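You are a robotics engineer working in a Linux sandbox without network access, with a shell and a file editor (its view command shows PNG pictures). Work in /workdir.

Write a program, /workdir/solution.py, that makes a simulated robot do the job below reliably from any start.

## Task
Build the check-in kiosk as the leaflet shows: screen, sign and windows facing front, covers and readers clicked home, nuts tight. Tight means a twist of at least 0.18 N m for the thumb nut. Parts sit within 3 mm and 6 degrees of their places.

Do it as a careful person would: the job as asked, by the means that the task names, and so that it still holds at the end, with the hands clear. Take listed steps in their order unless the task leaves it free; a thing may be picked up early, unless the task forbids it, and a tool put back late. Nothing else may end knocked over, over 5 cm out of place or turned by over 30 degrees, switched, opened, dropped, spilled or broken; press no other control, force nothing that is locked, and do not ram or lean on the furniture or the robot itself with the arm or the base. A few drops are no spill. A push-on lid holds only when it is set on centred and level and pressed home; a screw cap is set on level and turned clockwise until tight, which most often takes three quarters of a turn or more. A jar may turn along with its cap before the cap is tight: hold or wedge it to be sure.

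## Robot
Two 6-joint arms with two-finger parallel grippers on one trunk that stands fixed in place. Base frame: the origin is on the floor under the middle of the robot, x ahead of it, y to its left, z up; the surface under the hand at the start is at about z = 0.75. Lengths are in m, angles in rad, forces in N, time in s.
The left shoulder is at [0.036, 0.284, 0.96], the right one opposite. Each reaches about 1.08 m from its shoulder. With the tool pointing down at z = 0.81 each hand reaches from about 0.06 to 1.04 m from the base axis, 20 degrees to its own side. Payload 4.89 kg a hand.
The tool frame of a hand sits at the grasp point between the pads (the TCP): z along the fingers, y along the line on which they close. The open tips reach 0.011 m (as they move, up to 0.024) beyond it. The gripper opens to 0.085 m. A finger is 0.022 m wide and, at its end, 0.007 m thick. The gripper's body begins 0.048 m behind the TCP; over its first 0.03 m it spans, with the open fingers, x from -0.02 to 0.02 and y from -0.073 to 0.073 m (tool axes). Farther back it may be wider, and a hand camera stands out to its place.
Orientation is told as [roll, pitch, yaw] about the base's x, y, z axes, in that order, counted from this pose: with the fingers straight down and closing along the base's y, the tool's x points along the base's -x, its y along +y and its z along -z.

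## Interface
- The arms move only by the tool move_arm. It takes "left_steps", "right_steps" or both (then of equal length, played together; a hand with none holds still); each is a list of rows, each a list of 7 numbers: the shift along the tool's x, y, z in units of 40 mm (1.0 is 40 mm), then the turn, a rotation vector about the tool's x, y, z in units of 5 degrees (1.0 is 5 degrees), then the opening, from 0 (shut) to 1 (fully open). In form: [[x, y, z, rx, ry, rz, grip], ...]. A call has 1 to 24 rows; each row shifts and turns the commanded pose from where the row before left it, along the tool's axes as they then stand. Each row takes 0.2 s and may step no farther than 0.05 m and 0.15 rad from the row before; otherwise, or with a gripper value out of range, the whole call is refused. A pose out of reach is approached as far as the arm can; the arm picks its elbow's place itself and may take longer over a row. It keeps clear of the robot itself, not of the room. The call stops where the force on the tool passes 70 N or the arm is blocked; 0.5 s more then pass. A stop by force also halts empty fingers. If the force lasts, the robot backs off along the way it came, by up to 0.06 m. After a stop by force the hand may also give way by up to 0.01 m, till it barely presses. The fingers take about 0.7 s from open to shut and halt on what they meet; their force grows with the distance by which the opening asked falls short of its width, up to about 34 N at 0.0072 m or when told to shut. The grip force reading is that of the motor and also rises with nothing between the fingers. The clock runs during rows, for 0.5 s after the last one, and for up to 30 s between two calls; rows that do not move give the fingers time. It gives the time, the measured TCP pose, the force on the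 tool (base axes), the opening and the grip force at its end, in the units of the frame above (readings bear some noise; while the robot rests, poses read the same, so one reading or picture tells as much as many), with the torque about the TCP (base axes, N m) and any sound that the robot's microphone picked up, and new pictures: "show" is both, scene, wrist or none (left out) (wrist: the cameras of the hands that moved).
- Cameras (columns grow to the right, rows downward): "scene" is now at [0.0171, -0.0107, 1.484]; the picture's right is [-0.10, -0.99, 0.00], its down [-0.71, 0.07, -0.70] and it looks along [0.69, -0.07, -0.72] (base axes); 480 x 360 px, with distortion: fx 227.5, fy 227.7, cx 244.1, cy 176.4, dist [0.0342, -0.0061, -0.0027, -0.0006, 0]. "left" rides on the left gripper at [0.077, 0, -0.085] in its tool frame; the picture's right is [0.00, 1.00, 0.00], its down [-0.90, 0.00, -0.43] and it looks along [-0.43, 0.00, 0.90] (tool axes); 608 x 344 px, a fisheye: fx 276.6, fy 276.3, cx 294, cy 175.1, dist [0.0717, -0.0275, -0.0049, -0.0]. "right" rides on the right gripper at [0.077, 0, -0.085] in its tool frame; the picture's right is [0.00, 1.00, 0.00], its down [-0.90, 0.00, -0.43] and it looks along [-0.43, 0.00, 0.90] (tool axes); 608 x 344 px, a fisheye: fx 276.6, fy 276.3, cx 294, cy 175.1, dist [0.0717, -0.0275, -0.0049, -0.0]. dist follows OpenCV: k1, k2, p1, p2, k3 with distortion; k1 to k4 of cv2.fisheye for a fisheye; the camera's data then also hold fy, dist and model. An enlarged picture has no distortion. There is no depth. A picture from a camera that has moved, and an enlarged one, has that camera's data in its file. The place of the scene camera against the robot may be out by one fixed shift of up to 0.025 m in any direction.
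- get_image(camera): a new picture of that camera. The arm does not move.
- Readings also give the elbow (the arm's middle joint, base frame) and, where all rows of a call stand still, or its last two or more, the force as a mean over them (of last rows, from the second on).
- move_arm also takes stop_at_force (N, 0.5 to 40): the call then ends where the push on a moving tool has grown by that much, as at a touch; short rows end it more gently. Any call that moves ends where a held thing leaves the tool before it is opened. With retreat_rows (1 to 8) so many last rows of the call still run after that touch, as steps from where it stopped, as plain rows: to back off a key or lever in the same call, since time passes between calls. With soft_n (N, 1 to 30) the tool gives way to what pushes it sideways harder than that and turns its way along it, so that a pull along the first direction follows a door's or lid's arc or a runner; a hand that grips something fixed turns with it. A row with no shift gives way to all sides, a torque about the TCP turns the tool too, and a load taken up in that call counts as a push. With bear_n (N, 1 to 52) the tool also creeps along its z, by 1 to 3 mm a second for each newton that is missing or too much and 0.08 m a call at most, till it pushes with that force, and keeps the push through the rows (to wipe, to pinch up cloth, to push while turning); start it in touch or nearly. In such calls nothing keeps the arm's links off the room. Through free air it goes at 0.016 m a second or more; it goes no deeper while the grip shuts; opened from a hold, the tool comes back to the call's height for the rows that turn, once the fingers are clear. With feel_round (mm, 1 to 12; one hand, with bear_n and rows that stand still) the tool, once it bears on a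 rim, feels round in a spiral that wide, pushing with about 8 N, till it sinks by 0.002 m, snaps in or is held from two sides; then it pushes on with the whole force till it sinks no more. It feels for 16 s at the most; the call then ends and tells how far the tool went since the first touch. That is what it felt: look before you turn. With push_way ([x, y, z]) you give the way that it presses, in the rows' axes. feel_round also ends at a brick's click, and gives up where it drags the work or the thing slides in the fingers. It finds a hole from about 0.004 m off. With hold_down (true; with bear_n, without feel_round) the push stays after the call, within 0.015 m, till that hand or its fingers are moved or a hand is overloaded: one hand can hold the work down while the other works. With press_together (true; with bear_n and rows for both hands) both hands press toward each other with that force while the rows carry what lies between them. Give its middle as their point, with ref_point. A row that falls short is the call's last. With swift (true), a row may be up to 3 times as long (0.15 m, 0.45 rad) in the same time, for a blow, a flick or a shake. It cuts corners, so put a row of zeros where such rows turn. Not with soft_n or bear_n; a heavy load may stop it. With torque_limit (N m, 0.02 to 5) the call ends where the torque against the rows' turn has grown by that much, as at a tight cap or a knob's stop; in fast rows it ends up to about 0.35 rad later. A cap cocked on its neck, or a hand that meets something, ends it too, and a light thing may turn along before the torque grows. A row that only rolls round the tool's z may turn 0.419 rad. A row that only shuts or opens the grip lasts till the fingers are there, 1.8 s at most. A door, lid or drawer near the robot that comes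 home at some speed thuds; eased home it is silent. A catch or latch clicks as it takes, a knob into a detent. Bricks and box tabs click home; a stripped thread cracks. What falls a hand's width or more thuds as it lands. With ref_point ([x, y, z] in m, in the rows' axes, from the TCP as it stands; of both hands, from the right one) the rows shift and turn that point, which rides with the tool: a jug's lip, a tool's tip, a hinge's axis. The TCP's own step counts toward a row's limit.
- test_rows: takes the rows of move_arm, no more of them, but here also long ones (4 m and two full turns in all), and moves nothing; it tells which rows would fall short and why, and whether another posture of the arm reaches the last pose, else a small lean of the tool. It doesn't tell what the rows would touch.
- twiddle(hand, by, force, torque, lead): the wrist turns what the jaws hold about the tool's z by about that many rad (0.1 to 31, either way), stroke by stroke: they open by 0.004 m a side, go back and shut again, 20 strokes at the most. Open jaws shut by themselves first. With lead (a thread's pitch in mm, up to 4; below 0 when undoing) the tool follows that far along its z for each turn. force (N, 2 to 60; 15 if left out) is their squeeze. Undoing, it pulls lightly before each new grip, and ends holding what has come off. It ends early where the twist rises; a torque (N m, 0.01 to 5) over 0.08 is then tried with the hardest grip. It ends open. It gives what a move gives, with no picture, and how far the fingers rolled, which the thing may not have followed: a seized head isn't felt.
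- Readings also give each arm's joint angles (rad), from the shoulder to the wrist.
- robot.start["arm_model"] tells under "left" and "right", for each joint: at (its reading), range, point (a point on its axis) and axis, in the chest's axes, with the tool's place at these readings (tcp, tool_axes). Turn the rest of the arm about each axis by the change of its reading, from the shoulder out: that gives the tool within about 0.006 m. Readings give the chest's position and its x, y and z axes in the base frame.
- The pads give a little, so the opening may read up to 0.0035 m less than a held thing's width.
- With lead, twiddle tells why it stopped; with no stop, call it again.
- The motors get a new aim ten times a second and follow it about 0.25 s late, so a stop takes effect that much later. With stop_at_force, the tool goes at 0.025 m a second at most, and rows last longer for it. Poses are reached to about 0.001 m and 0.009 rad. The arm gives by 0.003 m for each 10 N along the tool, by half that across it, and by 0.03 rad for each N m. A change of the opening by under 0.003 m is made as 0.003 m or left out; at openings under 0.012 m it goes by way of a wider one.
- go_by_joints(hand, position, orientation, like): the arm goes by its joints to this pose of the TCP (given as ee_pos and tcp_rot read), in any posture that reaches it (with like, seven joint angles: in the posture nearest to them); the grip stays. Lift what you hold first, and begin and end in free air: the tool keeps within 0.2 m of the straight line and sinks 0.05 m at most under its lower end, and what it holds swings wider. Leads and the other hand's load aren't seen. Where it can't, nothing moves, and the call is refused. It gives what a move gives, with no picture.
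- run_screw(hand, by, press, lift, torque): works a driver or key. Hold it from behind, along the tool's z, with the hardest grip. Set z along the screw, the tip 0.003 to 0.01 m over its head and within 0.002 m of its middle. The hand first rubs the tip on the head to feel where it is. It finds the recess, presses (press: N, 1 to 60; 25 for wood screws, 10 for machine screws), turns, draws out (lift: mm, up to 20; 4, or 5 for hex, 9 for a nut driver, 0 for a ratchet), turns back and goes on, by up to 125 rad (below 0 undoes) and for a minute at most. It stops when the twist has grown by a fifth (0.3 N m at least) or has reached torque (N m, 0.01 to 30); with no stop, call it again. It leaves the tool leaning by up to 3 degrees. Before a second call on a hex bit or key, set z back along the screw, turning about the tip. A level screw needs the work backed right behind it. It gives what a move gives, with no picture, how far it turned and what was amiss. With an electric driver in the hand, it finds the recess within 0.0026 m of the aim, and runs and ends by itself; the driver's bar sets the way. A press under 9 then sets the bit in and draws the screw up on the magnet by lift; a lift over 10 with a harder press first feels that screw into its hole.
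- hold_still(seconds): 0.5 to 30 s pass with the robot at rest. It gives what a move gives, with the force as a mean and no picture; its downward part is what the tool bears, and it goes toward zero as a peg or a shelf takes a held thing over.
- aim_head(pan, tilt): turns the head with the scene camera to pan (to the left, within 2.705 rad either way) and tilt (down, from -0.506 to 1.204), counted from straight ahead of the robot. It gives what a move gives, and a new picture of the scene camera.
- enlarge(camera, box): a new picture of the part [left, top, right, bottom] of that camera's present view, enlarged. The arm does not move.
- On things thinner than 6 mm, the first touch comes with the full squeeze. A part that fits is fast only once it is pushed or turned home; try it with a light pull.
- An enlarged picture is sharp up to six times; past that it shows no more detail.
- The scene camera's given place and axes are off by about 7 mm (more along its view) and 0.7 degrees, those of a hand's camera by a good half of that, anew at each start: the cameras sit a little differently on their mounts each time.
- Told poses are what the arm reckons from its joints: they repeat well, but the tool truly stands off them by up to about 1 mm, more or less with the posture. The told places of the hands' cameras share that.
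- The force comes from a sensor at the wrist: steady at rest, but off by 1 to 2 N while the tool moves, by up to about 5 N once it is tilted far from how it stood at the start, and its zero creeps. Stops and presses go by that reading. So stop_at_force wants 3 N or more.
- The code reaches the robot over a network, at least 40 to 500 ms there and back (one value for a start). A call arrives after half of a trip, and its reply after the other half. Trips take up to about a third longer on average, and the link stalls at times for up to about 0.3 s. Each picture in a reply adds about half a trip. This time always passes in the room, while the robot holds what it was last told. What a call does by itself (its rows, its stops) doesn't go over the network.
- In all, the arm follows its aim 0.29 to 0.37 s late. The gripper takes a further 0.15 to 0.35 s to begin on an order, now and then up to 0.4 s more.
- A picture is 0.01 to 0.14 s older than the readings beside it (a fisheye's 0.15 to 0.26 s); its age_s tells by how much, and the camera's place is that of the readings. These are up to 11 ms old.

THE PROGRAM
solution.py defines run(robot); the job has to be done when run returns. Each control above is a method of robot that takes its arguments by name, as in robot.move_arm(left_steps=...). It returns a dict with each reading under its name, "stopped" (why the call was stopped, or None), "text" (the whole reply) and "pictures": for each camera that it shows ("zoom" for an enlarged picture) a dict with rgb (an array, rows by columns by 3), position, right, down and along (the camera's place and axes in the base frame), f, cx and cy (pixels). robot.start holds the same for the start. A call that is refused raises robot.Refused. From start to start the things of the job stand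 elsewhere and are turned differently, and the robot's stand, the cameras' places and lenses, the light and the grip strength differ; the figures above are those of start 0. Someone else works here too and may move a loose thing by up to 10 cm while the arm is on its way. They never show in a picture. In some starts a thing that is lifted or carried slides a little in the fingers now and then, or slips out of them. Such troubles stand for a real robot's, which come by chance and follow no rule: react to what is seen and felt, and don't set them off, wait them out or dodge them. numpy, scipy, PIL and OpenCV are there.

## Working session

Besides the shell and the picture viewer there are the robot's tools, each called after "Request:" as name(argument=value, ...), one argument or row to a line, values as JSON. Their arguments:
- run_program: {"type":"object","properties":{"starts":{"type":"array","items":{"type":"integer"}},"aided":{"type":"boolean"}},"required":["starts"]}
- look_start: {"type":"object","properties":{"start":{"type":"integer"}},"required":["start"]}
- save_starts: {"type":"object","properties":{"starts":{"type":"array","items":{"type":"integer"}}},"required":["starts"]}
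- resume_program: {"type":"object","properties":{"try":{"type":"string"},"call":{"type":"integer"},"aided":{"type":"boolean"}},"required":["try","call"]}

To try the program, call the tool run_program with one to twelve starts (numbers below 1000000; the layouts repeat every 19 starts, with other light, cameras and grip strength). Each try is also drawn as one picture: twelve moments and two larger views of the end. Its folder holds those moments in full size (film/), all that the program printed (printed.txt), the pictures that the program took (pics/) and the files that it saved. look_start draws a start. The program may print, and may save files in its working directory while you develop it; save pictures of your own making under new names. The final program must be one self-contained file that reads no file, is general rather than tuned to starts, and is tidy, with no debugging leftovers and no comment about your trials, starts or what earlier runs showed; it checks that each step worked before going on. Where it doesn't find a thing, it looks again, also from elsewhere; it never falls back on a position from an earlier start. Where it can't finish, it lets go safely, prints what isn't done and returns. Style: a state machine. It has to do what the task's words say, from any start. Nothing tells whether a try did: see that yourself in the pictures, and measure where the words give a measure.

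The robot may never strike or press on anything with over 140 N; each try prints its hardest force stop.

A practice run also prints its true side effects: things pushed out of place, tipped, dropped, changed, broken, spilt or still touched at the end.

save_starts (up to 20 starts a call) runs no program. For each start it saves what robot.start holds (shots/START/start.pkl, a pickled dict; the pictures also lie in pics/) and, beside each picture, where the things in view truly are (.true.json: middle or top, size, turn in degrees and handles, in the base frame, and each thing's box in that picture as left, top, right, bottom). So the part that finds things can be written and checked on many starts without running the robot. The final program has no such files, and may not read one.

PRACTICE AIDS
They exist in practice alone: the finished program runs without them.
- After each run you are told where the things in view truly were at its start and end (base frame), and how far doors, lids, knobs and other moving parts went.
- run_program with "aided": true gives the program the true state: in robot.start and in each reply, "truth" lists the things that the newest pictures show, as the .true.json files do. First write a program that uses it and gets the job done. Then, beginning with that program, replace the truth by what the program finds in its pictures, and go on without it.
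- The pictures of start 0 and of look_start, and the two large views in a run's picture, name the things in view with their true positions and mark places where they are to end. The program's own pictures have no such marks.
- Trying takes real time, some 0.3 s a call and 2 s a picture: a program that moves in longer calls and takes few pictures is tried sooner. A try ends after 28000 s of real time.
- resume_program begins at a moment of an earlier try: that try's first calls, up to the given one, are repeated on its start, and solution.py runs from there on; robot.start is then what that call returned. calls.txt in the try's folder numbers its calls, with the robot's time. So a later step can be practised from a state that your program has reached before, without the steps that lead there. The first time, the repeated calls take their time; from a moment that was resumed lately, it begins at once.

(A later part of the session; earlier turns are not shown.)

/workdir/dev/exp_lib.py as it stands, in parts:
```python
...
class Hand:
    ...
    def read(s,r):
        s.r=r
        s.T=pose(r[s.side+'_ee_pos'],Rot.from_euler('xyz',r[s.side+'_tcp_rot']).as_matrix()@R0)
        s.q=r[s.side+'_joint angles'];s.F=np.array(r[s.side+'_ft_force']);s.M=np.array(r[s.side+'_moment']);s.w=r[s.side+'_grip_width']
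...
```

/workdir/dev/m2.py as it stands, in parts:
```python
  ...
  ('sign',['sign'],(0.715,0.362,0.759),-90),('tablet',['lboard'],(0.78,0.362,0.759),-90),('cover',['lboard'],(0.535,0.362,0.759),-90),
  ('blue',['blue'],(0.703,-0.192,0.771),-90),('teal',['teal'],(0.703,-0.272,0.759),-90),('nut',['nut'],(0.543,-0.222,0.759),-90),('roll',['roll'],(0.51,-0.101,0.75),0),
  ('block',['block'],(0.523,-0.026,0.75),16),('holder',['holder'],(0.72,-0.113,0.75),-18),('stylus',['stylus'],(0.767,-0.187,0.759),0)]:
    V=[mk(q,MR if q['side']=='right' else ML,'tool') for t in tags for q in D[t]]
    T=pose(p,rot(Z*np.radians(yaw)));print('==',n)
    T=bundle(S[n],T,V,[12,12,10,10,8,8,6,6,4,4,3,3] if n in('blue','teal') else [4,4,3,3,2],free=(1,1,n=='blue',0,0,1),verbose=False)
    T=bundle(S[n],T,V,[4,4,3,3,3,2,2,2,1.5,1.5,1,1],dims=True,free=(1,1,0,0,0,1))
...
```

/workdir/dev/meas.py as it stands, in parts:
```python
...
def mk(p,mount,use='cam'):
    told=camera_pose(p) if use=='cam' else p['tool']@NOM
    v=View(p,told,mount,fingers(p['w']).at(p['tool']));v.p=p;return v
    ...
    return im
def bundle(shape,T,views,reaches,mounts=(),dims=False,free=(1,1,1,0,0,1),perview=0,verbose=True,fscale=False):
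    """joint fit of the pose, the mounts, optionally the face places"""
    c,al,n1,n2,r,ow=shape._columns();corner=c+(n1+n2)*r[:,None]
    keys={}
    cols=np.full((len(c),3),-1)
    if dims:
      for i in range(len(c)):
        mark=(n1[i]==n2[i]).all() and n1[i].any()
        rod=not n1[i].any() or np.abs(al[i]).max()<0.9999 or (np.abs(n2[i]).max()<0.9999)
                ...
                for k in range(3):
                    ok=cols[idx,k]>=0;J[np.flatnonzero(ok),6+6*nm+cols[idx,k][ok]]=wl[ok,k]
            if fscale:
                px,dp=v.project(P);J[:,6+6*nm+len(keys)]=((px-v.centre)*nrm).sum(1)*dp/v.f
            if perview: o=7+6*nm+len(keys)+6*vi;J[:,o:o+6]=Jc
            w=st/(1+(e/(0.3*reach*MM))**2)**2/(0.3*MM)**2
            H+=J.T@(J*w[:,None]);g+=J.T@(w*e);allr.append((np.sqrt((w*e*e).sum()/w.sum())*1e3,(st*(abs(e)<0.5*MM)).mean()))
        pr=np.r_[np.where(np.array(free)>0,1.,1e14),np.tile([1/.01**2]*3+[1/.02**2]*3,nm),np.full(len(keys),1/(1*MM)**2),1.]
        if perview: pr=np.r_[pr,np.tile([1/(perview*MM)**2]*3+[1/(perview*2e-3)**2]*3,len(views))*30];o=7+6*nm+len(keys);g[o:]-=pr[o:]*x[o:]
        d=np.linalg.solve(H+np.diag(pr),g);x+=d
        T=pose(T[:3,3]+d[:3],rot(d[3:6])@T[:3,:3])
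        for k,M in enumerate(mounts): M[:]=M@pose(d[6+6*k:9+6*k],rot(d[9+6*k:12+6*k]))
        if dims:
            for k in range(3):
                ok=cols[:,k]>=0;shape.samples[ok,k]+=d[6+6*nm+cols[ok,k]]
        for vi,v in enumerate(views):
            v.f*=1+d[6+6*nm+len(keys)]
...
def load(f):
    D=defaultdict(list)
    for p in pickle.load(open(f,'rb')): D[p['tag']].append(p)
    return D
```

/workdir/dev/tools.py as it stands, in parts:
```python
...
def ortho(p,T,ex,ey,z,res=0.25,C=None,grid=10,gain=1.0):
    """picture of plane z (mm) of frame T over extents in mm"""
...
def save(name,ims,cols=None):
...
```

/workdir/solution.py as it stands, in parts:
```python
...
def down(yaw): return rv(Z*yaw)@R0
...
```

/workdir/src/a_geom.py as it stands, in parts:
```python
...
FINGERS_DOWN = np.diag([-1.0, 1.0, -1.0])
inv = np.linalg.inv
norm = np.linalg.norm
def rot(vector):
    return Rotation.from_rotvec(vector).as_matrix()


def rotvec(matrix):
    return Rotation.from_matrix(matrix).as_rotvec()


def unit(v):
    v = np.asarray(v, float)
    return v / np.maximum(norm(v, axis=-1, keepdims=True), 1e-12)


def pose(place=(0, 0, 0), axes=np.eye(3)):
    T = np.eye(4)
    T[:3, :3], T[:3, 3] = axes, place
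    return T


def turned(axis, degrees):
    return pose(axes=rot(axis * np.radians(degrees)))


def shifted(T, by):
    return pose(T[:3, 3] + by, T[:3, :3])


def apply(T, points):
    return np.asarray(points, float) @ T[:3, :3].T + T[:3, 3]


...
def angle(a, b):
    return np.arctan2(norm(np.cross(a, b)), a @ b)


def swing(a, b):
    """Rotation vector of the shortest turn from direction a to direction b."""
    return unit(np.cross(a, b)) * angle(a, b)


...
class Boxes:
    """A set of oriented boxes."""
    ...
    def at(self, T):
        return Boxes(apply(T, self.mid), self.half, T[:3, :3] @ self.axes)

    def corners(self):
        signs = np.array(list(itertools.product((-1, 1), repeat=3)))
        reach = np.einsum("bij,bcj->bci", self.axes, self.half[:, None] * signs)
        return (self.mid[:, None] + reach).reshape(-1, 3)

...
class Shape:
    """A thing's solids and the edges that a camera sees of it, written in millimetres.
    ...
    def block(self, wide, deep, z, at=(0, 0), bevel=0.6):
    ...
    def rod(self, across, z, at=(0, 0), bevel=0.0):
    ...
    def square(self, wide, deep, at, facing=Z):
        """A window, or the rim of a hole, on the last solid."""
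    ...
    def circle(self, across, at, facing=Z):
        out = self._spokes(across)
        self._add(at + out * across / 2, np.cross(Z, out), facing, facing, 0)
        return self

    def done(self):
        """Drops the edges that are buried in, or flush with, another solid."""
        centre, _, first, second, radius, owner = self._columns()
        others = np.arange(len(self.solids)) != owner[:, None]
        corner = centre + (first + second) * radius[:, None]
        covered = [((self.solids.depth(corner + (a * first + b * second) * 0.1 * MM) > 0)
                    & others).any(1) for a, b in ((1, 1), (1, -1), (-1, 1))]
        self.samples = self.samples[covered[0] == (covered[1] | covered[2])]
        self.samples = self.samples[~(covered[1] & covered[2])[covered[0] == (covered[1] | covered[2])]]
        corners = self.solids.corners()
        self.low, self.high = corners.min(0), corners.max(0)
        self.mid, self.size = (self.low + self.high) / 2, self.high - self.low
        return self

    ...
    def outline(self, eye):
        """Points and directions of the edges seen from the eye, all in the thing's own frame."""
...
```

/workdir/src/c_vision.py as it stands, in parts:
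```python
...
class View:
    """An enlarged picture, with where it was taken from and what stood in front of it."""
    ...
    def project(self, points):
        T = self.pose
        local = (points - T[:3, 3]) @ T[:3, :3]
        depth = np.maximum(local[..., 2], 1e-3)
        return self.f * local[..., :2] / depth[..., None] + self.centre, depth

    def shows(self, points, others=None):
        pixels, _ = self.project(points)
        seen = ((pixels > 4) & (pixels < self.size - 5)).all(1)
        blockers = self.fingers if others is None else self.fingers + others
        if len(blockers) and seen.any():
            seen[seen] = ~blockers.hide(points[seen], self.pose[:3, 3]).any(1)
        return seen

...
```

View /workdir/v/a.png

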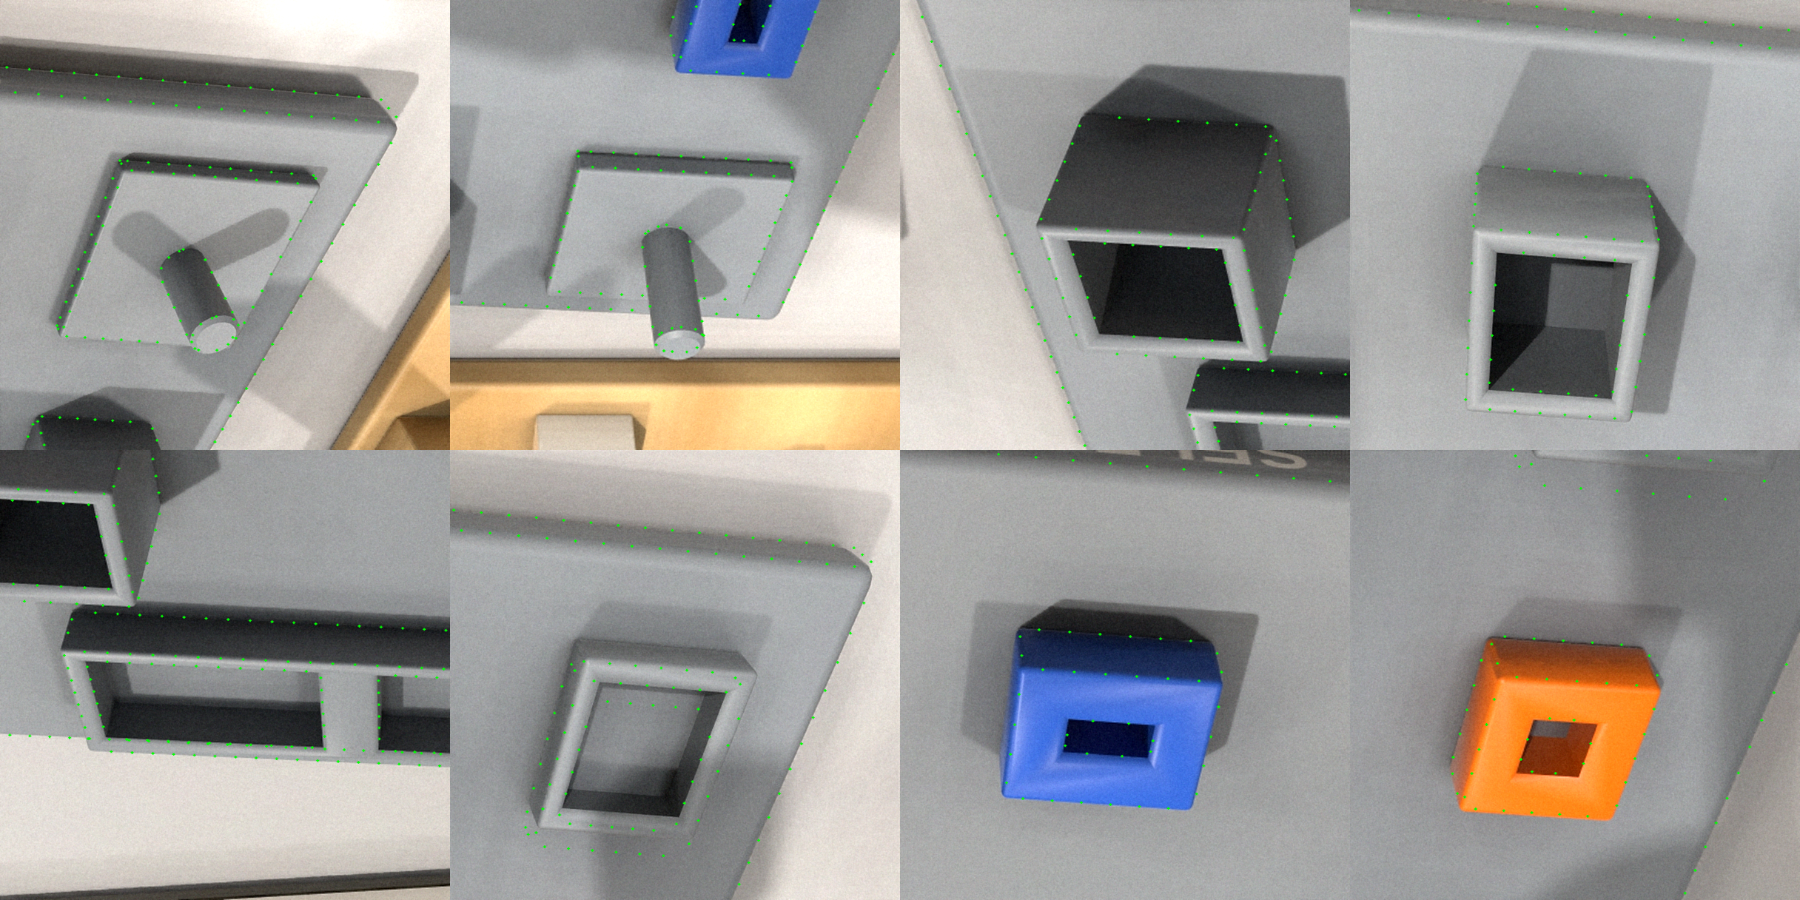

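```bash
cd /workdir; sed -i "s/        if perview: pr=np.r_/        for k,i in keys.items():\n            if k[:3] in fix or k in fix: pr[6+6*nm+i]=1e14\n        if perview: pr=np.r_/; s/verbose=True,fscale=False)/verbose=True,fscale=False,fix=())/" dev/meas.py
cat > dev/m1.py <<'E'
exec(open('/workdir/dev/meas.py').read())
D=load('runs/005_start1/pics.pkl')
use='tool'
def base_shape(h):
    s=Shape(5).block(260,200,(0,h),bevel=1.5)
    s.block(199.8,37.8,(h,h+12),(0,68.2),bevel=.8)
    for x,w in((-70,51.2),(0,63.2),(70,51.2)): s.square(w,29.2,(x,68.2,h+11))
    for x in(-92,92): s.block(32.4,30.4,(h,h+28),(x,0),bevel=.8).square(24.4,22.4,(x,0,h+27))
    s.block(43.8,43.8,(h,h+4.5),(-94,-66),bevel=.6).rod(10,(h+4.5,h+32),(-94,-66),bevel=.8)
    s.block(28.4,21.4,(h,h+11),(-22,-66),bevel=1).square(12.4,5.4,(-22,-66,h+10))
    s.block(23.4,23.4,(h,h+11),(42,-66),bevel=1).square(9.4,9.4,(42,-66,h+10))
    s.block(30.6,30.6,(h,h+10),(96,-66),bevel=.8).square(22.6,22.6,(96,-66,h+9))
    return s.done()
for h in(13,):
    MR,ML=pose([.0035,-.003,-.004]),pose([.006,.002,-.004],rot([-.005,-.018,0]))
    V=[mk(p,MR,use) for p in D['base']];W=[mk(p,ML,use) for p in D['lbase']]
    s=base_shape(h);T=pose([0.702,0.069,0.75],rot(Z*np.radians(-95)))
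    T=bundle(s,T,V+W,[6,6,4,4,3,3,2,2,1.5,1.5],[MR,ML],free=(1,1,0,0,0,1),verbose=False)
    U=[mk(p,MR,use) for t in D if t.startswith('b_') for p in D[t]]
    T=bundle(s,T,V+W+U,[3,3,2,2,1.5,1.5,1,1],[MR,ML],free=(1,1,1,0,0,1))
T=bundle(s,T,V+W+U,[3,3,2,2,2,1.5,1.5,1,1],[MR,ML],dims=True,free=(1,1,0,0,0,1),fix=[(0,'b','x'),(0,'b','y')])
pickle.dump((MR,ML),open('dev/mounts1.pkl','wb'))
T=bundle(s,T,V+W,[1.5,1,1],[MR,ML],free=(1,1,1,0,0,1),fscale=True)
E
python3 dev/m1.py
python3 - <<'E'
s=open('/workdir/dev/m2.py').read()
s=s.replace("(0.703,-0.192,0.771)","(0.693,-0.177,0.772)").replace("(0.703,-0.272,0.759)","(0.690,-0.262,0.759)").replace("('stylus',['stylus'],(0.767,-0.187,0.759),0)]","('stylus',['stylus'],(0.767,-0.187,0.759),0)]")
s=s.replace("[12,12,10,10,8,8,6,6,4,4,3,3]","[8,8,6,6,4,4,3,3]").replace("free=(1,1,n=='blue',0,0,1)","free=(1,1,1,0,0,1)")
open('/workdir/dev/m2.py','w').write(s)
E
python3 dev/m2.py
```

```text
T [701.56  69.98 751.49] [ -0.     0.   -95.09] rms,score [0.17 0.75] f 0.0
 mount [ 3.61 -3.96 -4.78] [-0.05 -0.2   0.3 ]
 mount [ 6.08  1.45 -3.93] [-0.37 -1.11 -0.2 ]
T [701.56  70.   751.49] [ -0.     0.   -95.03] rms,score [0.14 0.78] f 0.0
 mount [ 3.46 -3.64 -4.73] [ 0.01 -0.16  0.26]
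 mount [ 5.74  1.45 -3.65] [-0.38 -1.05 -0.26]
   0 b x -130>-130.00 | x 130>130.00 | y -100>-100.00 | y 100>100.00 | z 0>0.58 | z 13>12.83
   1 b x -99.9>-99.78 | x 99.9>99.78 | y 49.3>49.24 | y 87.1>87.10 | z 13>13.34 | z 25>25.10
   1 m x -95.6>-95.47 | x -44.4>-44.46 | x -31.6>-31.49 | x 31.6>31.57 | x 44.4>44.37 | x 95.6>95.64 | y 53.6>53.62 | y 82.8>82.65 | z 24>24.08
   2 b x -108.2>-107.97 | x -75.8>-75.74 | y -15.2>-15.02 | y 15.2>15.20 | z 13>13.62 | z 41>41.40
   2 m x -104.2>-104.11 | x -79.8>-79.76 | y -11.2>-11.08 | y 11.2>11.15 | z 40>40.32
   3 b x 75.8>76.01 | x 108.2>108.20 | y -15.2>-15.01 | y 15.2>15.28 | z 13>13.15 | z 41>41.11
   3 m x 79.8>80.04 | x 104.2>104.33 | y -11.2>-11.09 | y 11.2>11.24 | z 40>40.04
   4 b x -115.9>-115.83 | x -72.1>-72.16 | y -87.9>-87.90 | y -44.1>-44.17 | z 13>13.71 | z 17.5>18.09
   5 b x -99>-98.24 | x -89>-88.91 | y -71>-70.59 | y -61>-61.03 | z 45>44.06
   5 r x 0>0.13 | y 0>0.05 | z 17.5>18.54 | z 45>43.81
   6 b x -36.2>-36.12 | x -7.8>-7.75 | y -76.7>-76.82 | y -55.3>-55.39 | z 13>13.62 | z 24>24.49
   6 m x -28.2>-28.07 | x -15.8>-15.74 | y -68.7>-68.72 | y -63.3>-63.42 | z 23>23.44
   7 b x 30.3>30.39 | x 53.7>53.84 | y -77.7>-77.79 | y -54.3>-54.36 | z 13>13.60 | z 24>24.42
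   7 m x 37.3>37.45 | x 46.7>46.75 | y -70.7>-70.71 | y -61.3>-61.42 | z 23>23.37
   8 b x 80.7>80.45 | x 111.3>111.58 | y -81.3>-81.37 | y -50.7>-50.81 | z 13>13.14 | z 23>22.58
   8 m x 84.7>85.30 | x 107.3>106.96 | y -77.3>-77.48 | y -54.7>-54.65 | z 22>21.94
T [701.57  70.   751.34] [ -0.     0.   -95.11] rms,score [0.18 0.6 ] f 0.0032
 mount [ 3.71 -3.72 -5.38] [ 0.01 -0.22  0.33]
 mount [ 5.69  1.39 -4.32] [-0.38 -1.05 -0.18]
== post
T [715.04 265.4  758.75] [ -0.   -0.  -90.5] rms,score [0.21 0.58] f 0.0
   0 b x -12>-12.07 | x 12>12.13 | y -11>-10.55 | y 11>10.93 | z 0>-0.58 | z 150>149.77
   1 b x 3>2.77 | y -3>-2.84 | y 3>2.19 | z 172>172.54
   1 r x 0>-0.29 | y 0>0.27 | z 172>172.64
== sill
T [600.91 362.68 760.69] [ -0.     0.   -90.44] rms,score [0.17 0.52] f 0.0
   0 b x -73>-73.33 | x 73>73.48 | y -10>-10.26 | y 10>9.99 | z 0>0.70 | z 16>16.28
   1 b x -86>-87.20 | x 86>87.05 | y -4.5>-4.33 | y 4.5>4.60 | z 16>14.89
== rail
T [653.65 361.24 760.44] [ -0.    -0.   -90.39] rms,score [0.25 0.53] f 0.0
   0 b x -108>-109.42 | x 108>107.94 | y -12>-12.27 | y 12>11.81 | z -0>0.26 | z 12>12.15
   0 c x 0>-0.12 | y 0>0.29 | z 12>11.52
   0 m x 87.5>88.36 | y -4>-2.93 | y 4>4.02 | z 12>11.22
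   1 b x -54>-53.68 | x 54>54.10 | y -7.5>-7.91 | y 7.5>7.24 | z 12>12.83 | z 21>21.28
   1 m x -50.5>-49.68 | x 50.5>50.29 | y -3.5>-3.45 | y 3.5>3.20 | z 20>19.87
== sign
T [715.78 360.52 760.1 ] [ -0.    -0.   -90.35] rms,score [0.15 0.63] f 0.0
   0 b x -50>-49.96 | x 50>49.96 | y -3>-3.10 | y 3>3.10 | z 0>0.12 | z 46>46.12
== tablet
T [781.42 360.55 759.51] [ -0.    -0.   -90.61] rms,score [0.17 0.61] f 0.0
   0 b x -86>-86.46 | x 86>86.46 | y -4.5>-4.11 | y 4.5>4.11 | z 0>0.69 | z 105>104.94
== cover
T [535.44 363.37 760.1 ] [  0.    -0.   -90.54] rms,score [0.36 0.42] f 0.0
   0 b x -103.5>-103.86 | x 103.5>103.86 | y -22.5>-22.43 | y 22.5>22.43 | z 0>1.60 | z 36>36.25
== blue
T [ 689.23 -179.41  773.23] [ -0.    -0.   -90.37] rms,score [0.14 0.81] f 0.0
   0 b x -23>-21.79 | x 23>21.68 | y -12>-11.49 | y 12>11.68 | z 0>-1.34 | z 34>34.75
   0 m x -17>-17.06 | x 17>17.17 | y -12>-12.19 | z 12>12.31 | z 28>29.66
== teal
T [ 688.99 -261.46  759.68] [  0.     0.   -90.37] rms,score [0.14 0.88] f 0.0
   0 b x -25.5>-25.52 | x 25.5>25.46 | y -25.5>-25.42 | y 25.5>25.29 | z 0>0.33 | z 40>40.09
   0 m y -25.5>-25.37 | z 18>21.06 | z 22>21.06
== nut
T [ 542.94 -220.53  759.79] [ -0.     0.   141.26] rms,score [0.17 0.85] f 0.0
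   0 c x 0>-0.01 | y 0>0.02 | z 15>15.07
   0 m y -3.25>-3.23 | y 3.25>3.26 | z 15>15.01
   0 r x 0>0.08 | y 0>-0.05 | z 0>1.92 | z 15>14.89
== roll
T [ 509.8  -100.05  750.62] [ 0.    0.   45.74] rms,score [0.12 0.92] f 0.0
   0 b x -19>-19.02 | x 19>19.06 | z 28>27.97
   0 c x 0>0.03 | y 0>0.01 | z 28>28.01
   0 r x 0>0.01 | y 0>0.03 | z 0>-0.11 | z 28>28.01
== block
T [523.68 -24.98 750.71] [ 0.    0.   15.57] rms,score [0.14 0.87] f 0.0
   0 b x -25>-24.58 | x 25>24.58 | y -14>-13.88 | y 14>13.88 | z -0>-0.05 | z 30>29.97
== holder
T [ 720.94 -111.9   750.88] [  0.     0.   -18.57] rms,score [0.15 0.77] f 0.0
   0 b x -11>-10.97 | x 11>10.85 | y -11>-11.44 | y 11>10.49 | z 0>0.04 | z 40>39.89
   0 m x -5.5>-4.76 | x 5.5>4.88 | y -5.5>-5.44 | y 5.5>6.39 | z 38>37.84
== stylus
T [ 767.37 -186.95  759.54] [   0.      0.   -108.19] rms,score [0.16 0.71] f 0.0
   0 b z 95>95.11
   0 r x 0>-0.01 | y 0>0.20 | z 95>94.98
```

```bash
cd /workdir; cat > dev/m3.py <<'E'
exec(open('/workdir/dev/meas.py').read())
D=load('runs/005_start1/pics.pkl')
MR,ML=pickle.load(open('dev/mounts1.pkl','rb'))
def O(tag,i,T,ex,ey,z,res,grid,gain=1.4):
    p=dict(D[tag][i]);v=mk(p,MR if p['side']=='right' else ML,'tool');p['cx']-=.5;p['cy']-=.5
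    return ortho(p,T,ex,ey,z,res,C=v.pose,grid=grid,gain=gain)
Tp=pose([.71504,.2654,.759],rot(Z*np.radians(-90.5)))
Tr=pose([.65365,.3617,.7604],rot(Z*np.radians(-90.4)))
Tb=pose([.68923,-.17941,.7597],rot(Z*np.radians(-90.4)))
Tt=pose([.68899,-.26146,.7597],rot(Z*np.radians(-90.4)))
F=turned(X,90)
ims=[O('post',0,Tp,(-20,20),(-20,20),150,.1,5,1),O('postfoot',3,Tp@turned(Z,-90)@F,(-20,20),(10,50),12,.1,5),O('rail',0,Tr,(75,115),(-20,20),12,.1,5,1),O('rail',0,Tr,(35,75),(-20,20),20,.1,5,1),
 O('blue',1,Tb@F,(-30,30),(-2,58),12,.15,5,2),O('teal',1,Tt@F,(-30,30),(-10,50),25.5,.15,5,2),O('stylus',1,pose([.76737,-.187,.7597],Tb[:3,:3])@F,(-30,30),(-5,55),9.5,.15,5,2),O('orange',0,pose([.8,-.372,.7507],Tb[:3,:3]),(-40,40),(-40,40),29,.2,5,1)]
save('a',ims,4)
Tl=pose([.715,.362,.7597],rot(Z*np.radians(-90.4)))
save('b',[O('lboard',0,Tl,(-140,140),(-230,110),0,.45,20,1.1),O('rboard',0,Tb,(-70,220),(-210,130),0,.45,20,1.1)])
E
python3 dev/m3.py
```

```text
(no output)
```

View /workdir/v/a.png

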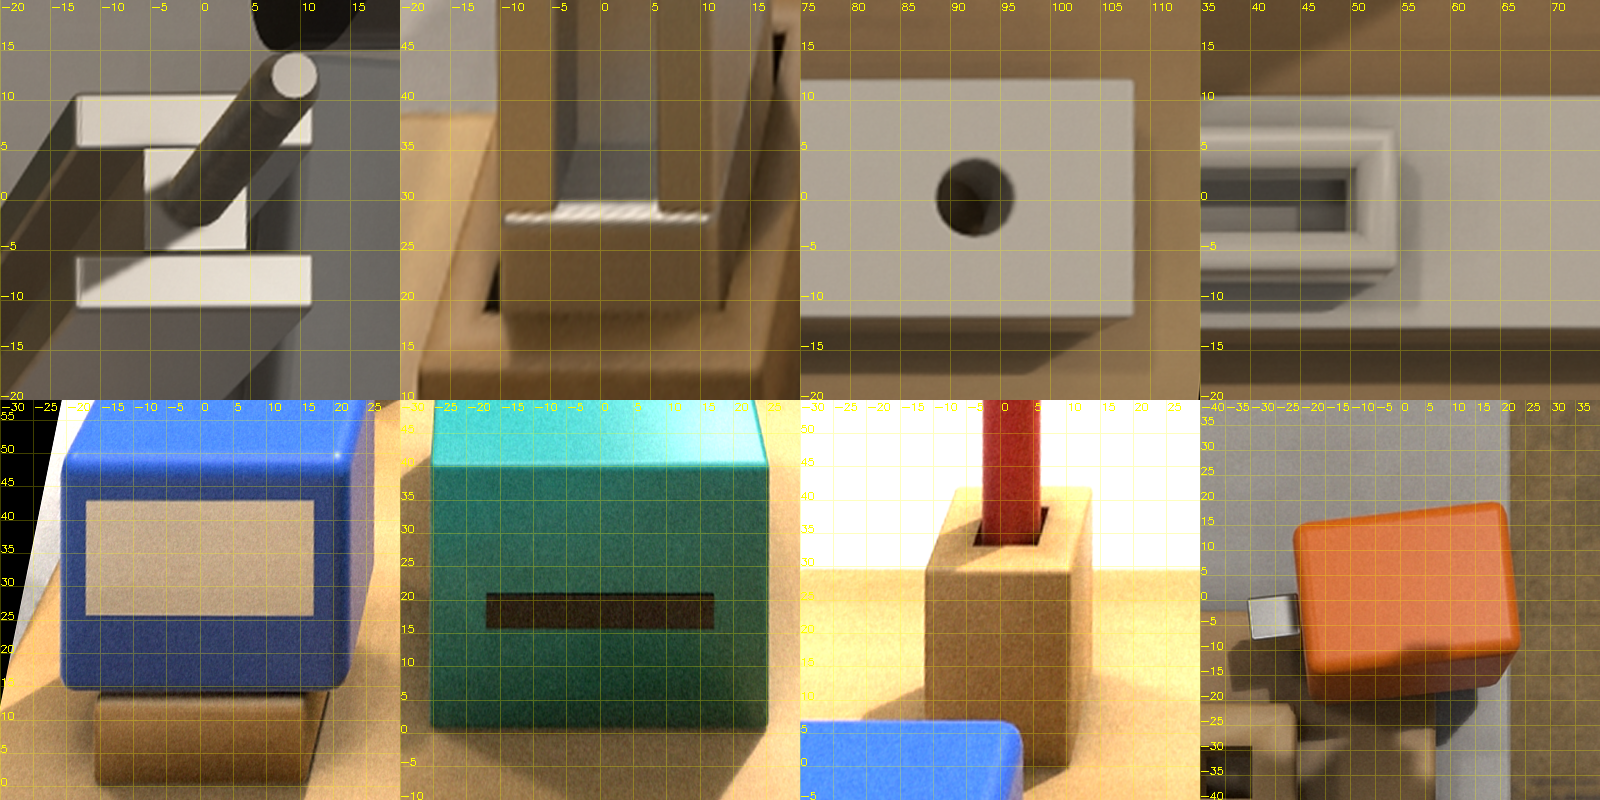

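View /workdir/v/b.png

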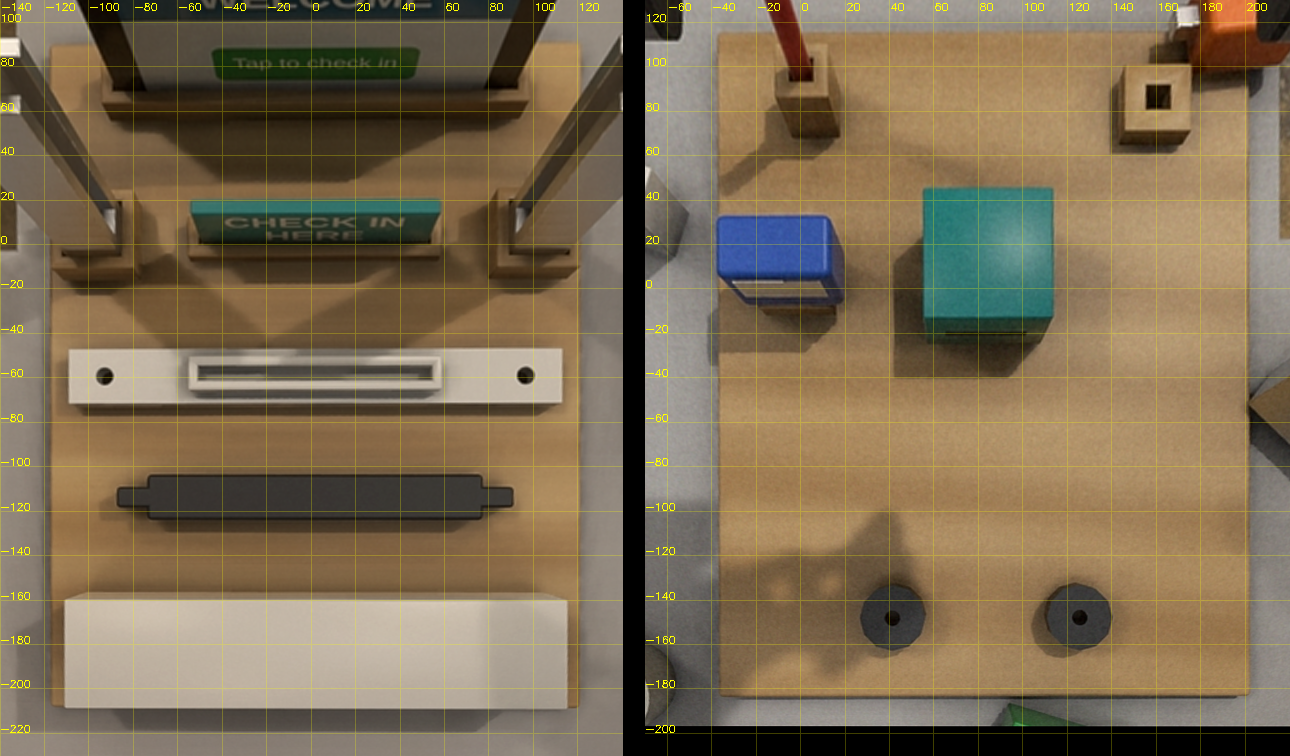

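```bash
cd /workdir
python3 - <<'E'
s=open('/workdir/src/a_geom.py').read()
old=s[s.index("        self.samples = self.samples[covered[0] =="):s.index("        corners = self.solids.corners()")]
s=s.replace(old,"        free = (covered[0] == (covered[1] | covered[2])) & ~(covered[1] & covered[2])\n        self.samples = self.samples[free]\n")
open('/workdir/src/a_geom.py','w').write(s)
E
cat > src/d_arm.py <<'E'


# ---------------------------------------------------------------- the arms

CAMERA = pose([0.077, 0, -0.085], np.array([[0, -0.9018, -0.4322], [1, 0, 0], [0, -0.4322, 0.9018]]))
FULL_OPEN = 0.085
UPPER_ARM, FOREARM, WRIST_SIDE, WRIST_LINK, HAND = 0.425, 0.392, 0.134, 0.1, 0.242
ROLL_LIMIT = 2.98


def tip_reach(width):
    """How far the fingertips stand beyond the TCP at this opening."""
    return np.sqrt(0.0575 ** 2 - (width / 2 - 0.0055) ** 2) - 0.033


def finger_boxes(width):
    half, tip = width / 2, tip_reach(width)
    rows = [((0, half + 0.004, tip - 0.007), (0.011, 0.004, 0.007)),
            ((0, half + 0.006, tip - 0.026), (0.011, 0.006, 0.012)),
            ((0, half + 0.016, tip - 0.052), (0.019, 0.016, 0.014)),
            ((0, 0.034 + half / 8, -0.066), (0.02, 0.034 + half / 8, 0.024))]
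    mids = np.array([m for m, _ in rows])
    return Boxes(np.r_[mids, mids * (1, -1, 1)], [h for _, h in rows] * 2)


def bar(start, end, radius, side):
    along = unit(end - start)
    side = unit(side - along * (side @ along))
    return Boxes((start + end) / 2, (radius, radius, norm(end - start) / 2),
                 np.c_[side, np.cross(along, side), along][None])


HAND_BOXES = (Boxes([(0, 0, -0.17), (-0.04, 0, -0.1)], [(0.04, 0.04, 0.08), (0.014, 0.02, 0.025)])
              + Boxes((0, 0, -0.015), (0.016, 0.016, 0.016)).at(CAMERA)
              + bar(np.array([0.03, 0, -0.12]), np.array([0.08, 0, -0.1]), 0.008, Y))


def hand_boxes(width):
    return finger_boxes(width) + HAND_BOXES


class Arm:
    """One arm: its kinematics, its latest readings and its camera."""

    def __init__(self, robot, side):
        self.robot, self.side = robot, side
        self.mirror = np.array([1.0, 1.0 if side == "right" else -1.0, 1.0])
        first_joint = robot.start["arm_model"][side]["point"][0]
        self.shoulder = np.add(robot.start["chest position"], first_joint)
        self.lens = robot.start["pictures"][side]
        self.mount = CAMERA.copy()
        self.grip = 1.0
        self.other = None
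        self.read(robot.start)

    def read(self, reply):
        turn = Rotation.from_euler("xyz", reply[self.side + "_tcp_rot"]).as_matrix()
        self.tool = pose(reply[self.side + "_ee_pos"], turn @ FINGERS_DOWN)
        self.force = np.array(reply[self.side + "_ft_force"])
        self.moment = np.array(reply[self.side + "_moment"])
        self.width = reply[self.side + "_grip_width"]

    def joints(self, T):
        """The elbow-up posture for a tool pose, or None where there is none."""
        x, z = T[:3, 0] * self.mirror, T[:3, 2] * self.mirror
        wrist = (T[:3, 3] - self.shoulder) * self.mirror - HAND * z
        out = np.hypot(wrist[0], wrist[1])
        if out < 0.25:
            return None
        pan = np.arctan2(wrist[1], wrist[0]) - np.arcsin(WRIST_SIDE / out)
        ahead, side = np.array([np.cos(pan), np.sin(pan), 0]), np.array([-np.sin(pan), np.cos(pan), 0])
        link = unit(np.cross(z, side))
        end = wrist - WRIST_LINK * link - WRIST_SIDE * side
        stretch = norm(end)
        if not 0.25 < stretch < UPPER_ARM + FOREARM - 0.006 or abs(z @ side) > 0.93:
            return None
        bend = np.arccos((UPPER_ARM ** 2 + stretch ** 2 - FOREARM ** 2) / (2 * UPPER_ARM * stretch))
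        rise = np.arctan2(end[2], end @ ahead) + bend
        elbow = UPPER_ARM * (np.cos(rise) * ahead + np.sin(rise) * Z)
        roll = np.arctan2(-x @ np.cross(z, link), -x @ link) * self.mirror[1]
        points = np.array([elbow, end, wrist]) * self.mirror + self.shoulder
        return dict(roll=roll, stretch=stretch, points=points, side=side * self.mirror,
                    link=link * self.mirror)

    def reaches(self, T):
        joints = self.joints(T)
        return joints is not None and abs(joints["roll"]) < ROLL_LIMIT

    def link_boxes(self, T):
        joints = self.joints(T)
        if joints is None:
            return Boxes()
        (elbow, end, wrist), side, link = joints["points"], joints["side"], joints["link"]
        return (bar(self.shoulder + 0.138 * side, elbow + 0.138 * side, 0.06, side)
                + bar(elbow - 0.06 * side, elbow + 0.2 * side, 0.06, Z)
                + bar(elbow, end, 0.048, side)
                + bar(end - 0.06 * side, end + 0.1 * side, 0.042, link)
                + bar(wrist - 0.16 * link, wrist, 0.042, side)
                + bar(wrist - 0.06 * T[:3, 2], wrist + 0.05 * T[:3, 2], 0.042, link))

    def body(self, T=None, width=None):
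        T = self.tool if T is None else T
        return hand_boxes(self.width if width is None else width).at(T) + self.link_boxes(T)

    def line(self, A, B, step=0.045):
        """Poses from A to B, rolling the way round that the wrist's range allows."""
        lean = swing(A[:3, 2], B[:3, 2])
        twist = rotvec((rot(lean) @ A[:3, :3]).T @ B[:3, :3])[2]
        first, last = self.joints(A), self.joints(B)
        if first and last:
            twist += 2 * np.pi * np.round((last["roll"] - first["roll"] - twist) / (2 * np.pi))
        way = B[:3, 3] - A[:3, 3]
        count = int(np.ceil(max(norm(way) / step, np.hypot(norm(lean), twist) / 0.135, 1)))
        return [pose(A[:3, 3] + way * s, rot(lean * s) @ A[:3, :3] @ rot(Z * twist * s))
                for s in np.arange(1, count + 1) / count]

    def call(self, name, **arguments):
        reply = getattr(self.robot, name)(**arguments)
        self.read(reply)
        self.other.read(reply)
        return reply

    def play(self, path, **options):
        """Runs through the poses, from where the tool now is; ends early at a stop."""
        rows = []
        for A, B in zip([self.tool] + path, path):
            step = inv(A) @ B
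            row = [*step[:3, 3] / 0.04, *np.degrees(rotvec(step[:3, :3])) / 5, self.grip]
            rows.append([round(float(v), 5) for v in row])
        for start in range(0, len(rows), 24):
            reply = self.call("move_arm", **{self.side + "_steps": rows[start:start + 24]}, **options)
            if reply["stopped"]:
                break
        return reply

    def go(self, *poses, step=0.045, rest=2, **options):
        path = []
        for A, B in zip((self.tool,) + poses, poses):
            path += self.line(A, B, step)
        return self.play(path + [path[-1]] * rest, **options)

    def aim(self, target, distance, yaw, lean, above=0.15):
        """The tool pose whose camera sees the target along a ray leaning from straight down."""
        ray = CAMERA[:3, :3] @ (0, -np.sin(above), np.cos(above))
        axes = rot(Z * yaw) @ FINGERS_DOWN @ rot(Y * (np.arctan2(-ray[0], ray[2]) - lean))
        return pose(target - axes @ (ray * distance + CAMERA[:3, 3]), axes)

    def look(self, target, radius):
        """An enlarged picture of the ball round the target."""
        local = apply(inv(self.tool @ self.mount), target)
        off = angle(local, Z)
        bent = off * (1 + sum(k * off ** (2 * i + 2) for i, k in enumerate(self.lens["dist"][:4])))
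        middle = np.array([self.lens["cx"], self.lens["cy"]]) + self.lens["f"] * bent * unit(local[:2])
        size = np.array(self.lens["rgb"].shape[1::-1])
        half = np.clip(self.lens["f"] * np.arctan(radius / norm(local)), 40, size[1] / 2)
        middle = np.clip(middle, half, size - half)
        box = [int(v) for v in (*(middle - half), *(middle + half))]
        picture = self.robot.enlarge(camera=self.side, box=box)["pictures"]["zoom"]
        fingers = finger_boxes(self.width)
        fingers.half += 0.002
        return View(picture, self.tool, self.mount, fingers.at(self.tool) + self.other.body())
E
cat > dev/e3.py <<'E'
import pickle
def run(robot):
    R=Arm(robot,'right');L=Arm(robot,'left');R.other=L;L.other=R
    truth=robot.start['truth'];B=np.array([t for t in truth if t['name']=='kiosk base'][0]['centre'])
    out={'truth':truth,'views':[]}
    def keep(tag,A,v): out['views'].append(dict(tag=tag,side=A.side,rgb=v.rgb,f=v.f,cx=v.centre[0]+.5,cy=v.centre[1]+.5,tool=A.tool,w=A.width,other=A.other.tool))
    park=lambda A:pose([0.42,-0.52*A.mirror[1],1.08],FINGERS_DOWN)
    R.grip=L.grip=0.0
    L.go(park(L))
    for A,ys in((R,(-0.47,-0.3,-0.13,0.02)),(L,(0.47,0.3,0.13))):
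        for i,y in enumerate(ys):
            for x in (-0.26,-0.12,0.02)[::(-1)**i]:
                T=pose([B[0]+x+0.077,B[1]+y,1.05],FINGERS_DOWN)
                while not A.reaches(T): T=shifted(T,-0.01*unit((T[:3,3]-A.shoulder)*(1,1,0)))
                r=A.go(T)
                if r['stopped']: print(r['stopped'])
                keep('survey',A,A.look(apply(A.tool@CAMERA,(0,0,1)),9))
        for yaw,lean,d in[(0,.25,.36),(0,.75,.22),(1.4,.65,.33),(1.6,.15,.22),(-1.6,.15,.33),(-1.4,.65,.24),(2.5*A.mirror[1],.3,.28)]:
            for k in range(8):
                T=A.aim(B+unit((A.shoulder-B)*(1,1,0))*0.02*k,d,yaw,lean)
                if A.reaches(T):break
            else: print('skip',A.side,yaw);continue
            up=shifted(A.tool,Z*max(0,1.02-A.tool[2,3]));up2=shifted(T,Z*max(0,1.02-T[2,3]))
            r=A.go(up,up2,T,rest=3)
            if r['stopped']: print(r['stopped'])
            keep('calib',A,A.look(B,0.15))
        A.go(shifted(A.tool,Z*0.06),park(A))
    if len(truth) and abs(B[0]-0.702)<1e-3 and B[1]>0:
        for g in(1,0.4,0.1):
            L.grip=g
            L.go(pose([0.55,0.12,1.0],rot(Z*np.pi/2)@FINGERS_DOWN),rest=8)
            R.go(R.aim(np.array([0.55,0.12,1.05]),0.4,np.pi/2,1.3))
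            keep('hand',R,R.look(np.array([0.55,0.12,1.05]),0.1));out['views'][-1]['ow']=L.width
        L.go(pose([0.55,0.12,1.0],FINGERS_DOWN),rest=8)
        keep('hand',R,R.look(np.array([0.55,0.12,1.07]),0.12));out['views'][-1]['ow']=L.width
    pickle.dump(out,open('pics.pkl','wb'))
E
cat src/a_geom.py src/c_vision.py src/d_arm.py dev/e3.py > solution.py
```

```text
(no output)
```

Request:
run_program(
  starts=[1,15],
  aided=true,
)

```text
start 1: the program ran to its end; ended at 161 s after 87 calls; force stops 0; side effects: none; picture: runs/006_start1/film.png
truly, at the start (base frame, m): kiosk base middle [0.702, 0.069, 0.772], turned -95.0 degrees; ballast block middle [0.523, -0.026, 0.765], turned 16.0 degrees; ballast block middle [0.632, -0.41, 0.769], turned 46.0 degrees; power pack middle [0.478, -0.299, 0.765], turned 73.0 degrees; frame post middle [0.715, 0.458, 0.845], turned -90.0 degrees; frame post middle [0.715, 0.266, 0.845], turned -90.0 degrees; tablet sill middle [0.6, 0.362, 0.767], turned -90.0 degrees; check-in tablet middle [0.78, 0.362, 0.811], turned -90.0 degrees; frame rail middle [0.653, 0.362, 0.769], turned -90.0 degrees; header sign middle [0.715, 0.362, 0.782], turned -90.0 degrees; label roll middle [0.51, -0.101, 0.764], turned -46.0 degrees; stylus holder middle [0.72, -0.113, 0.77], turned -18.0 degrees; stylus middle [0.767, -0.187, 0.806], turned -90.0 degrees; ballast cover middle [0.535, 0.362, 0.777], turned -90.0 degrees; thumb nut middle [0.543, -0.222, 0.766], turned -90.0 degrees; thumb nut middle [0.543, -0.302, 0.766], turned -90.0 degrees
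truly, at the end (base frame, m): kiosk base middle [0.702, 0.069, 0.772], turned -95.0 degrees; ballast block middle [0.523, -0.026, 0.765], turned 16.0 degrees; ballast block middle [0.632, -0.41, 0.769], turned 46.0 degrees; power pack middle [0.478, -0.299, 0.765], turned 73.0 degrees; frame post middle [0.715, 0.458, 0.845], turned -90.0 degrees; frame post middle [0.715, 0.266, 0.845], turned -90.0 degrees; tablet sill middle [0.6, 0.362, 0.767], turned -90.0 degrees; check-in tablet middle [0.78, 0.362, 0.811], turned -90.0 degrees; frame rail middle [0.653, 0.362, 0.769], turned -90.0 degrees; header sign middle [0.715, 0.362, 0.782], turned -90.0 degrees; label roll middle [0.51, -0.101, 0.764], turned -46.0 degrees; stylus holder middle [0.72, -0.113, 0.77], turned -18.0 degrees; stylus middle [0.767, -0.187, 0.806], turned -90.0 degrees; ballast cover middle [0.535, 0.362, 0.777], turned -90.0 degrees; thumb nut middle [0.543, -0.222, 0.766], turned -90.0 degrees; thumb nut middle [0.543, -0.302, 0.766], turned -90.0 degrees

start 15: the program ran to its end; ended at 130 s after 74 calls; force stops 0; side effects: none; picture: runs/006_start15/film.png
truly, at the start (base frame, m): kiosk base middle [0.811, -0.116, 0.772], turned -90.0 degrees; ballast block middle [0.674, -0.236, 0.765], turned 83.0 degrees; ballast block middle [0.579, -0.463, 0.77], turned -17.0 degrees; power pack middle [0.672, -0.655, 0.765], turned -35.0 degrees; frame post middle [0.815, 0.258, 0.845], turned -90.0 degrees; frame post middle [0.815, 0.066, 0.845], turned -90.0 degrees; tablet sill middle [0.628, -0.099, 0.758], turned 63.0 degrees; check-in tablet middle [0.88, 0.162, 0.811], turned -90.0 degrees; frame rail middle [0.753, 0.162, 0.769], turned -90.0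 degrees; header sign middle [0.815, 0.162, 0.782], turned -90.0 degrees; label roll middle [0.751, -0.612, 0.764], turned 17.0 degrees; stylus holder middle [0.896, -0.324, 0.779], turned 171.0 degrees; stylus middle [0.861, -0.341, 0.806], turned -88.0 degrees; ballast cover middle [0.635, 0.162, 0.777], turned -90.0 degrees; thumb nut middle [0.639, -0.383, 0.766], turned -88.0 degrees; thumb nut middle [0.641, -0.463, 0.766], turned -88.0 degrees
truly, at the end (base frame, m): kiosk base middle [0.811, -0.116, 0.772], turned -90.0 degrees; ballast block middle [0.674, -0.236, 0.765], turned 83.0 degrees; ballast block middle [0.579, -0.463, 0.77], turned -17.0 degrees; power pack middle [0.672, -0.655, 0.765], turned -35.0 degrees; frame post middle [0.815, 0.258, 0.845], turned -90.0 degrees; frame post middle [0.815, 0.066, 0.845], turned -90.0 degrees; tablet sill middle [0.628, -0.099, 0.758], turned 63.0 degrees; check-in tablet middle [0.88, 0.162, 0.811], turned -90.0 degrees; frame rail middle [0.753, 0.162, 0.769], turned -90.0 degrees; header sign middle [0.815, 0.162, 0.782], turned -90.0 degrees; label roll middle [0.751, -0.612, 0.764], turned 17.0 degrees; stylus holder middle [0.896, -0.324, 0.779], turned 171.0 degrees; stylus middle [0.861, -0.341, 0.806], turned -88.0 degrees; ballast cover middle [0.635, 0.162, 0.777], turned -90.0 degrees; thumb nut middle [0.639, -0.383, 0.766], turned -88.0 degrees; thumb nut middle [0.641, -0.463, 0.766], turned -88.0 degrees
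skip left 1.4
```

```bash
cd /workdir; ls runs; cat > dev/lib.py <<'E'
import sys,pickle,glob,os,time; sys.path.insert(0,'/workdir/dev')
from tools import save,ortho
from collections import defaultdict
for f in sorted(glob.glob('/workdir/src/*.py')): exec(compile(open(f).read(),f,'exec'))
np.set_printoptions(precision=2,suppress=True,linewidth=200)
def draw(v,items,gain=1.3,size=None):
    im=np.clip(v.rgb*gain,0,255).astype('u1')
    for k,(shape,T) in enumerate(items):
        pts,_,_=shape.outline(apply(inv(T),v.pose[:3,3]));P=apply(T,pts);P=P[v.shows(P)]
        for u in v.project(P)[0]: cv2.circle(im,tuple(np.round(u*8).astype(int)),9,[(0,255,0),(255,0,255),(0,255,255)][k%3],-1,cv2.LINE_AA,3)
    return im if size is None else cv2.resize(im,(size,size),interpolation=cv2.INTER_AREA)
def drawboxes(im,v,B,col=(255,255,0)):
    C=B.corners().reshape(-1,8,3)
    for c in C:
        u=v.project(c)[0]
        for i in range(8):
            for b in(1,2,4):
                if not i&b: cv2.line(im,tuple(np.round(u[i]).astype(int)),tuple(np.round(u[i|b]).astype(int)),col,1,cv2.LINE_AA)
    return im
def loadviews(f):
    d=pickle.load(open(f,'rb'));M={'left':CAMERA.copy(),'right':CAMERA.copy()};V=defaultdict(list)
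    for p in d['views']:
        fb=finger_boxes(p['w']);fb.half+=.002
        v=View(p,p['tool'],M[p['side']],fb.at(p['tool']));v.p=p;v.side=p['side'];V[p['tag']].append(v)
    return V,M,d['truth']
E
python3 - <<'E'
exec(open('dev/lib.py').read())
V,M,tr=loadviews(sorted(glob.glob('runs/*start1/pics.pkl'))[-1])
M['right'][:]=CAMERA@pose([3.5e-3,-3.6e-3,-3.5e-3],rot(np.radians([0,-.16,.26])))
ims=[drawboxes(np.clip(v.rgb*2.,0,255).astype('u1'),v,hand_boxes(v.p['ow']).at(v.p['other'])) for v in V['hand']]
ims=[cv2.resize(i,(450,450),interpolation=cv2.INTER_AREA) for i in ims]
ims+=[cv2.resize(drawboxes(v.rgb.copy(),v,v.fingers),(450,450),interpolation=cv2.INTER_AREA) for v in [V['survey'][i] for i in(0,5,8,17)]]
save('a',ims,4)
E
```

```text
002_start0
003_start1
004_start1
005_start1
006_start1
006_start15
```

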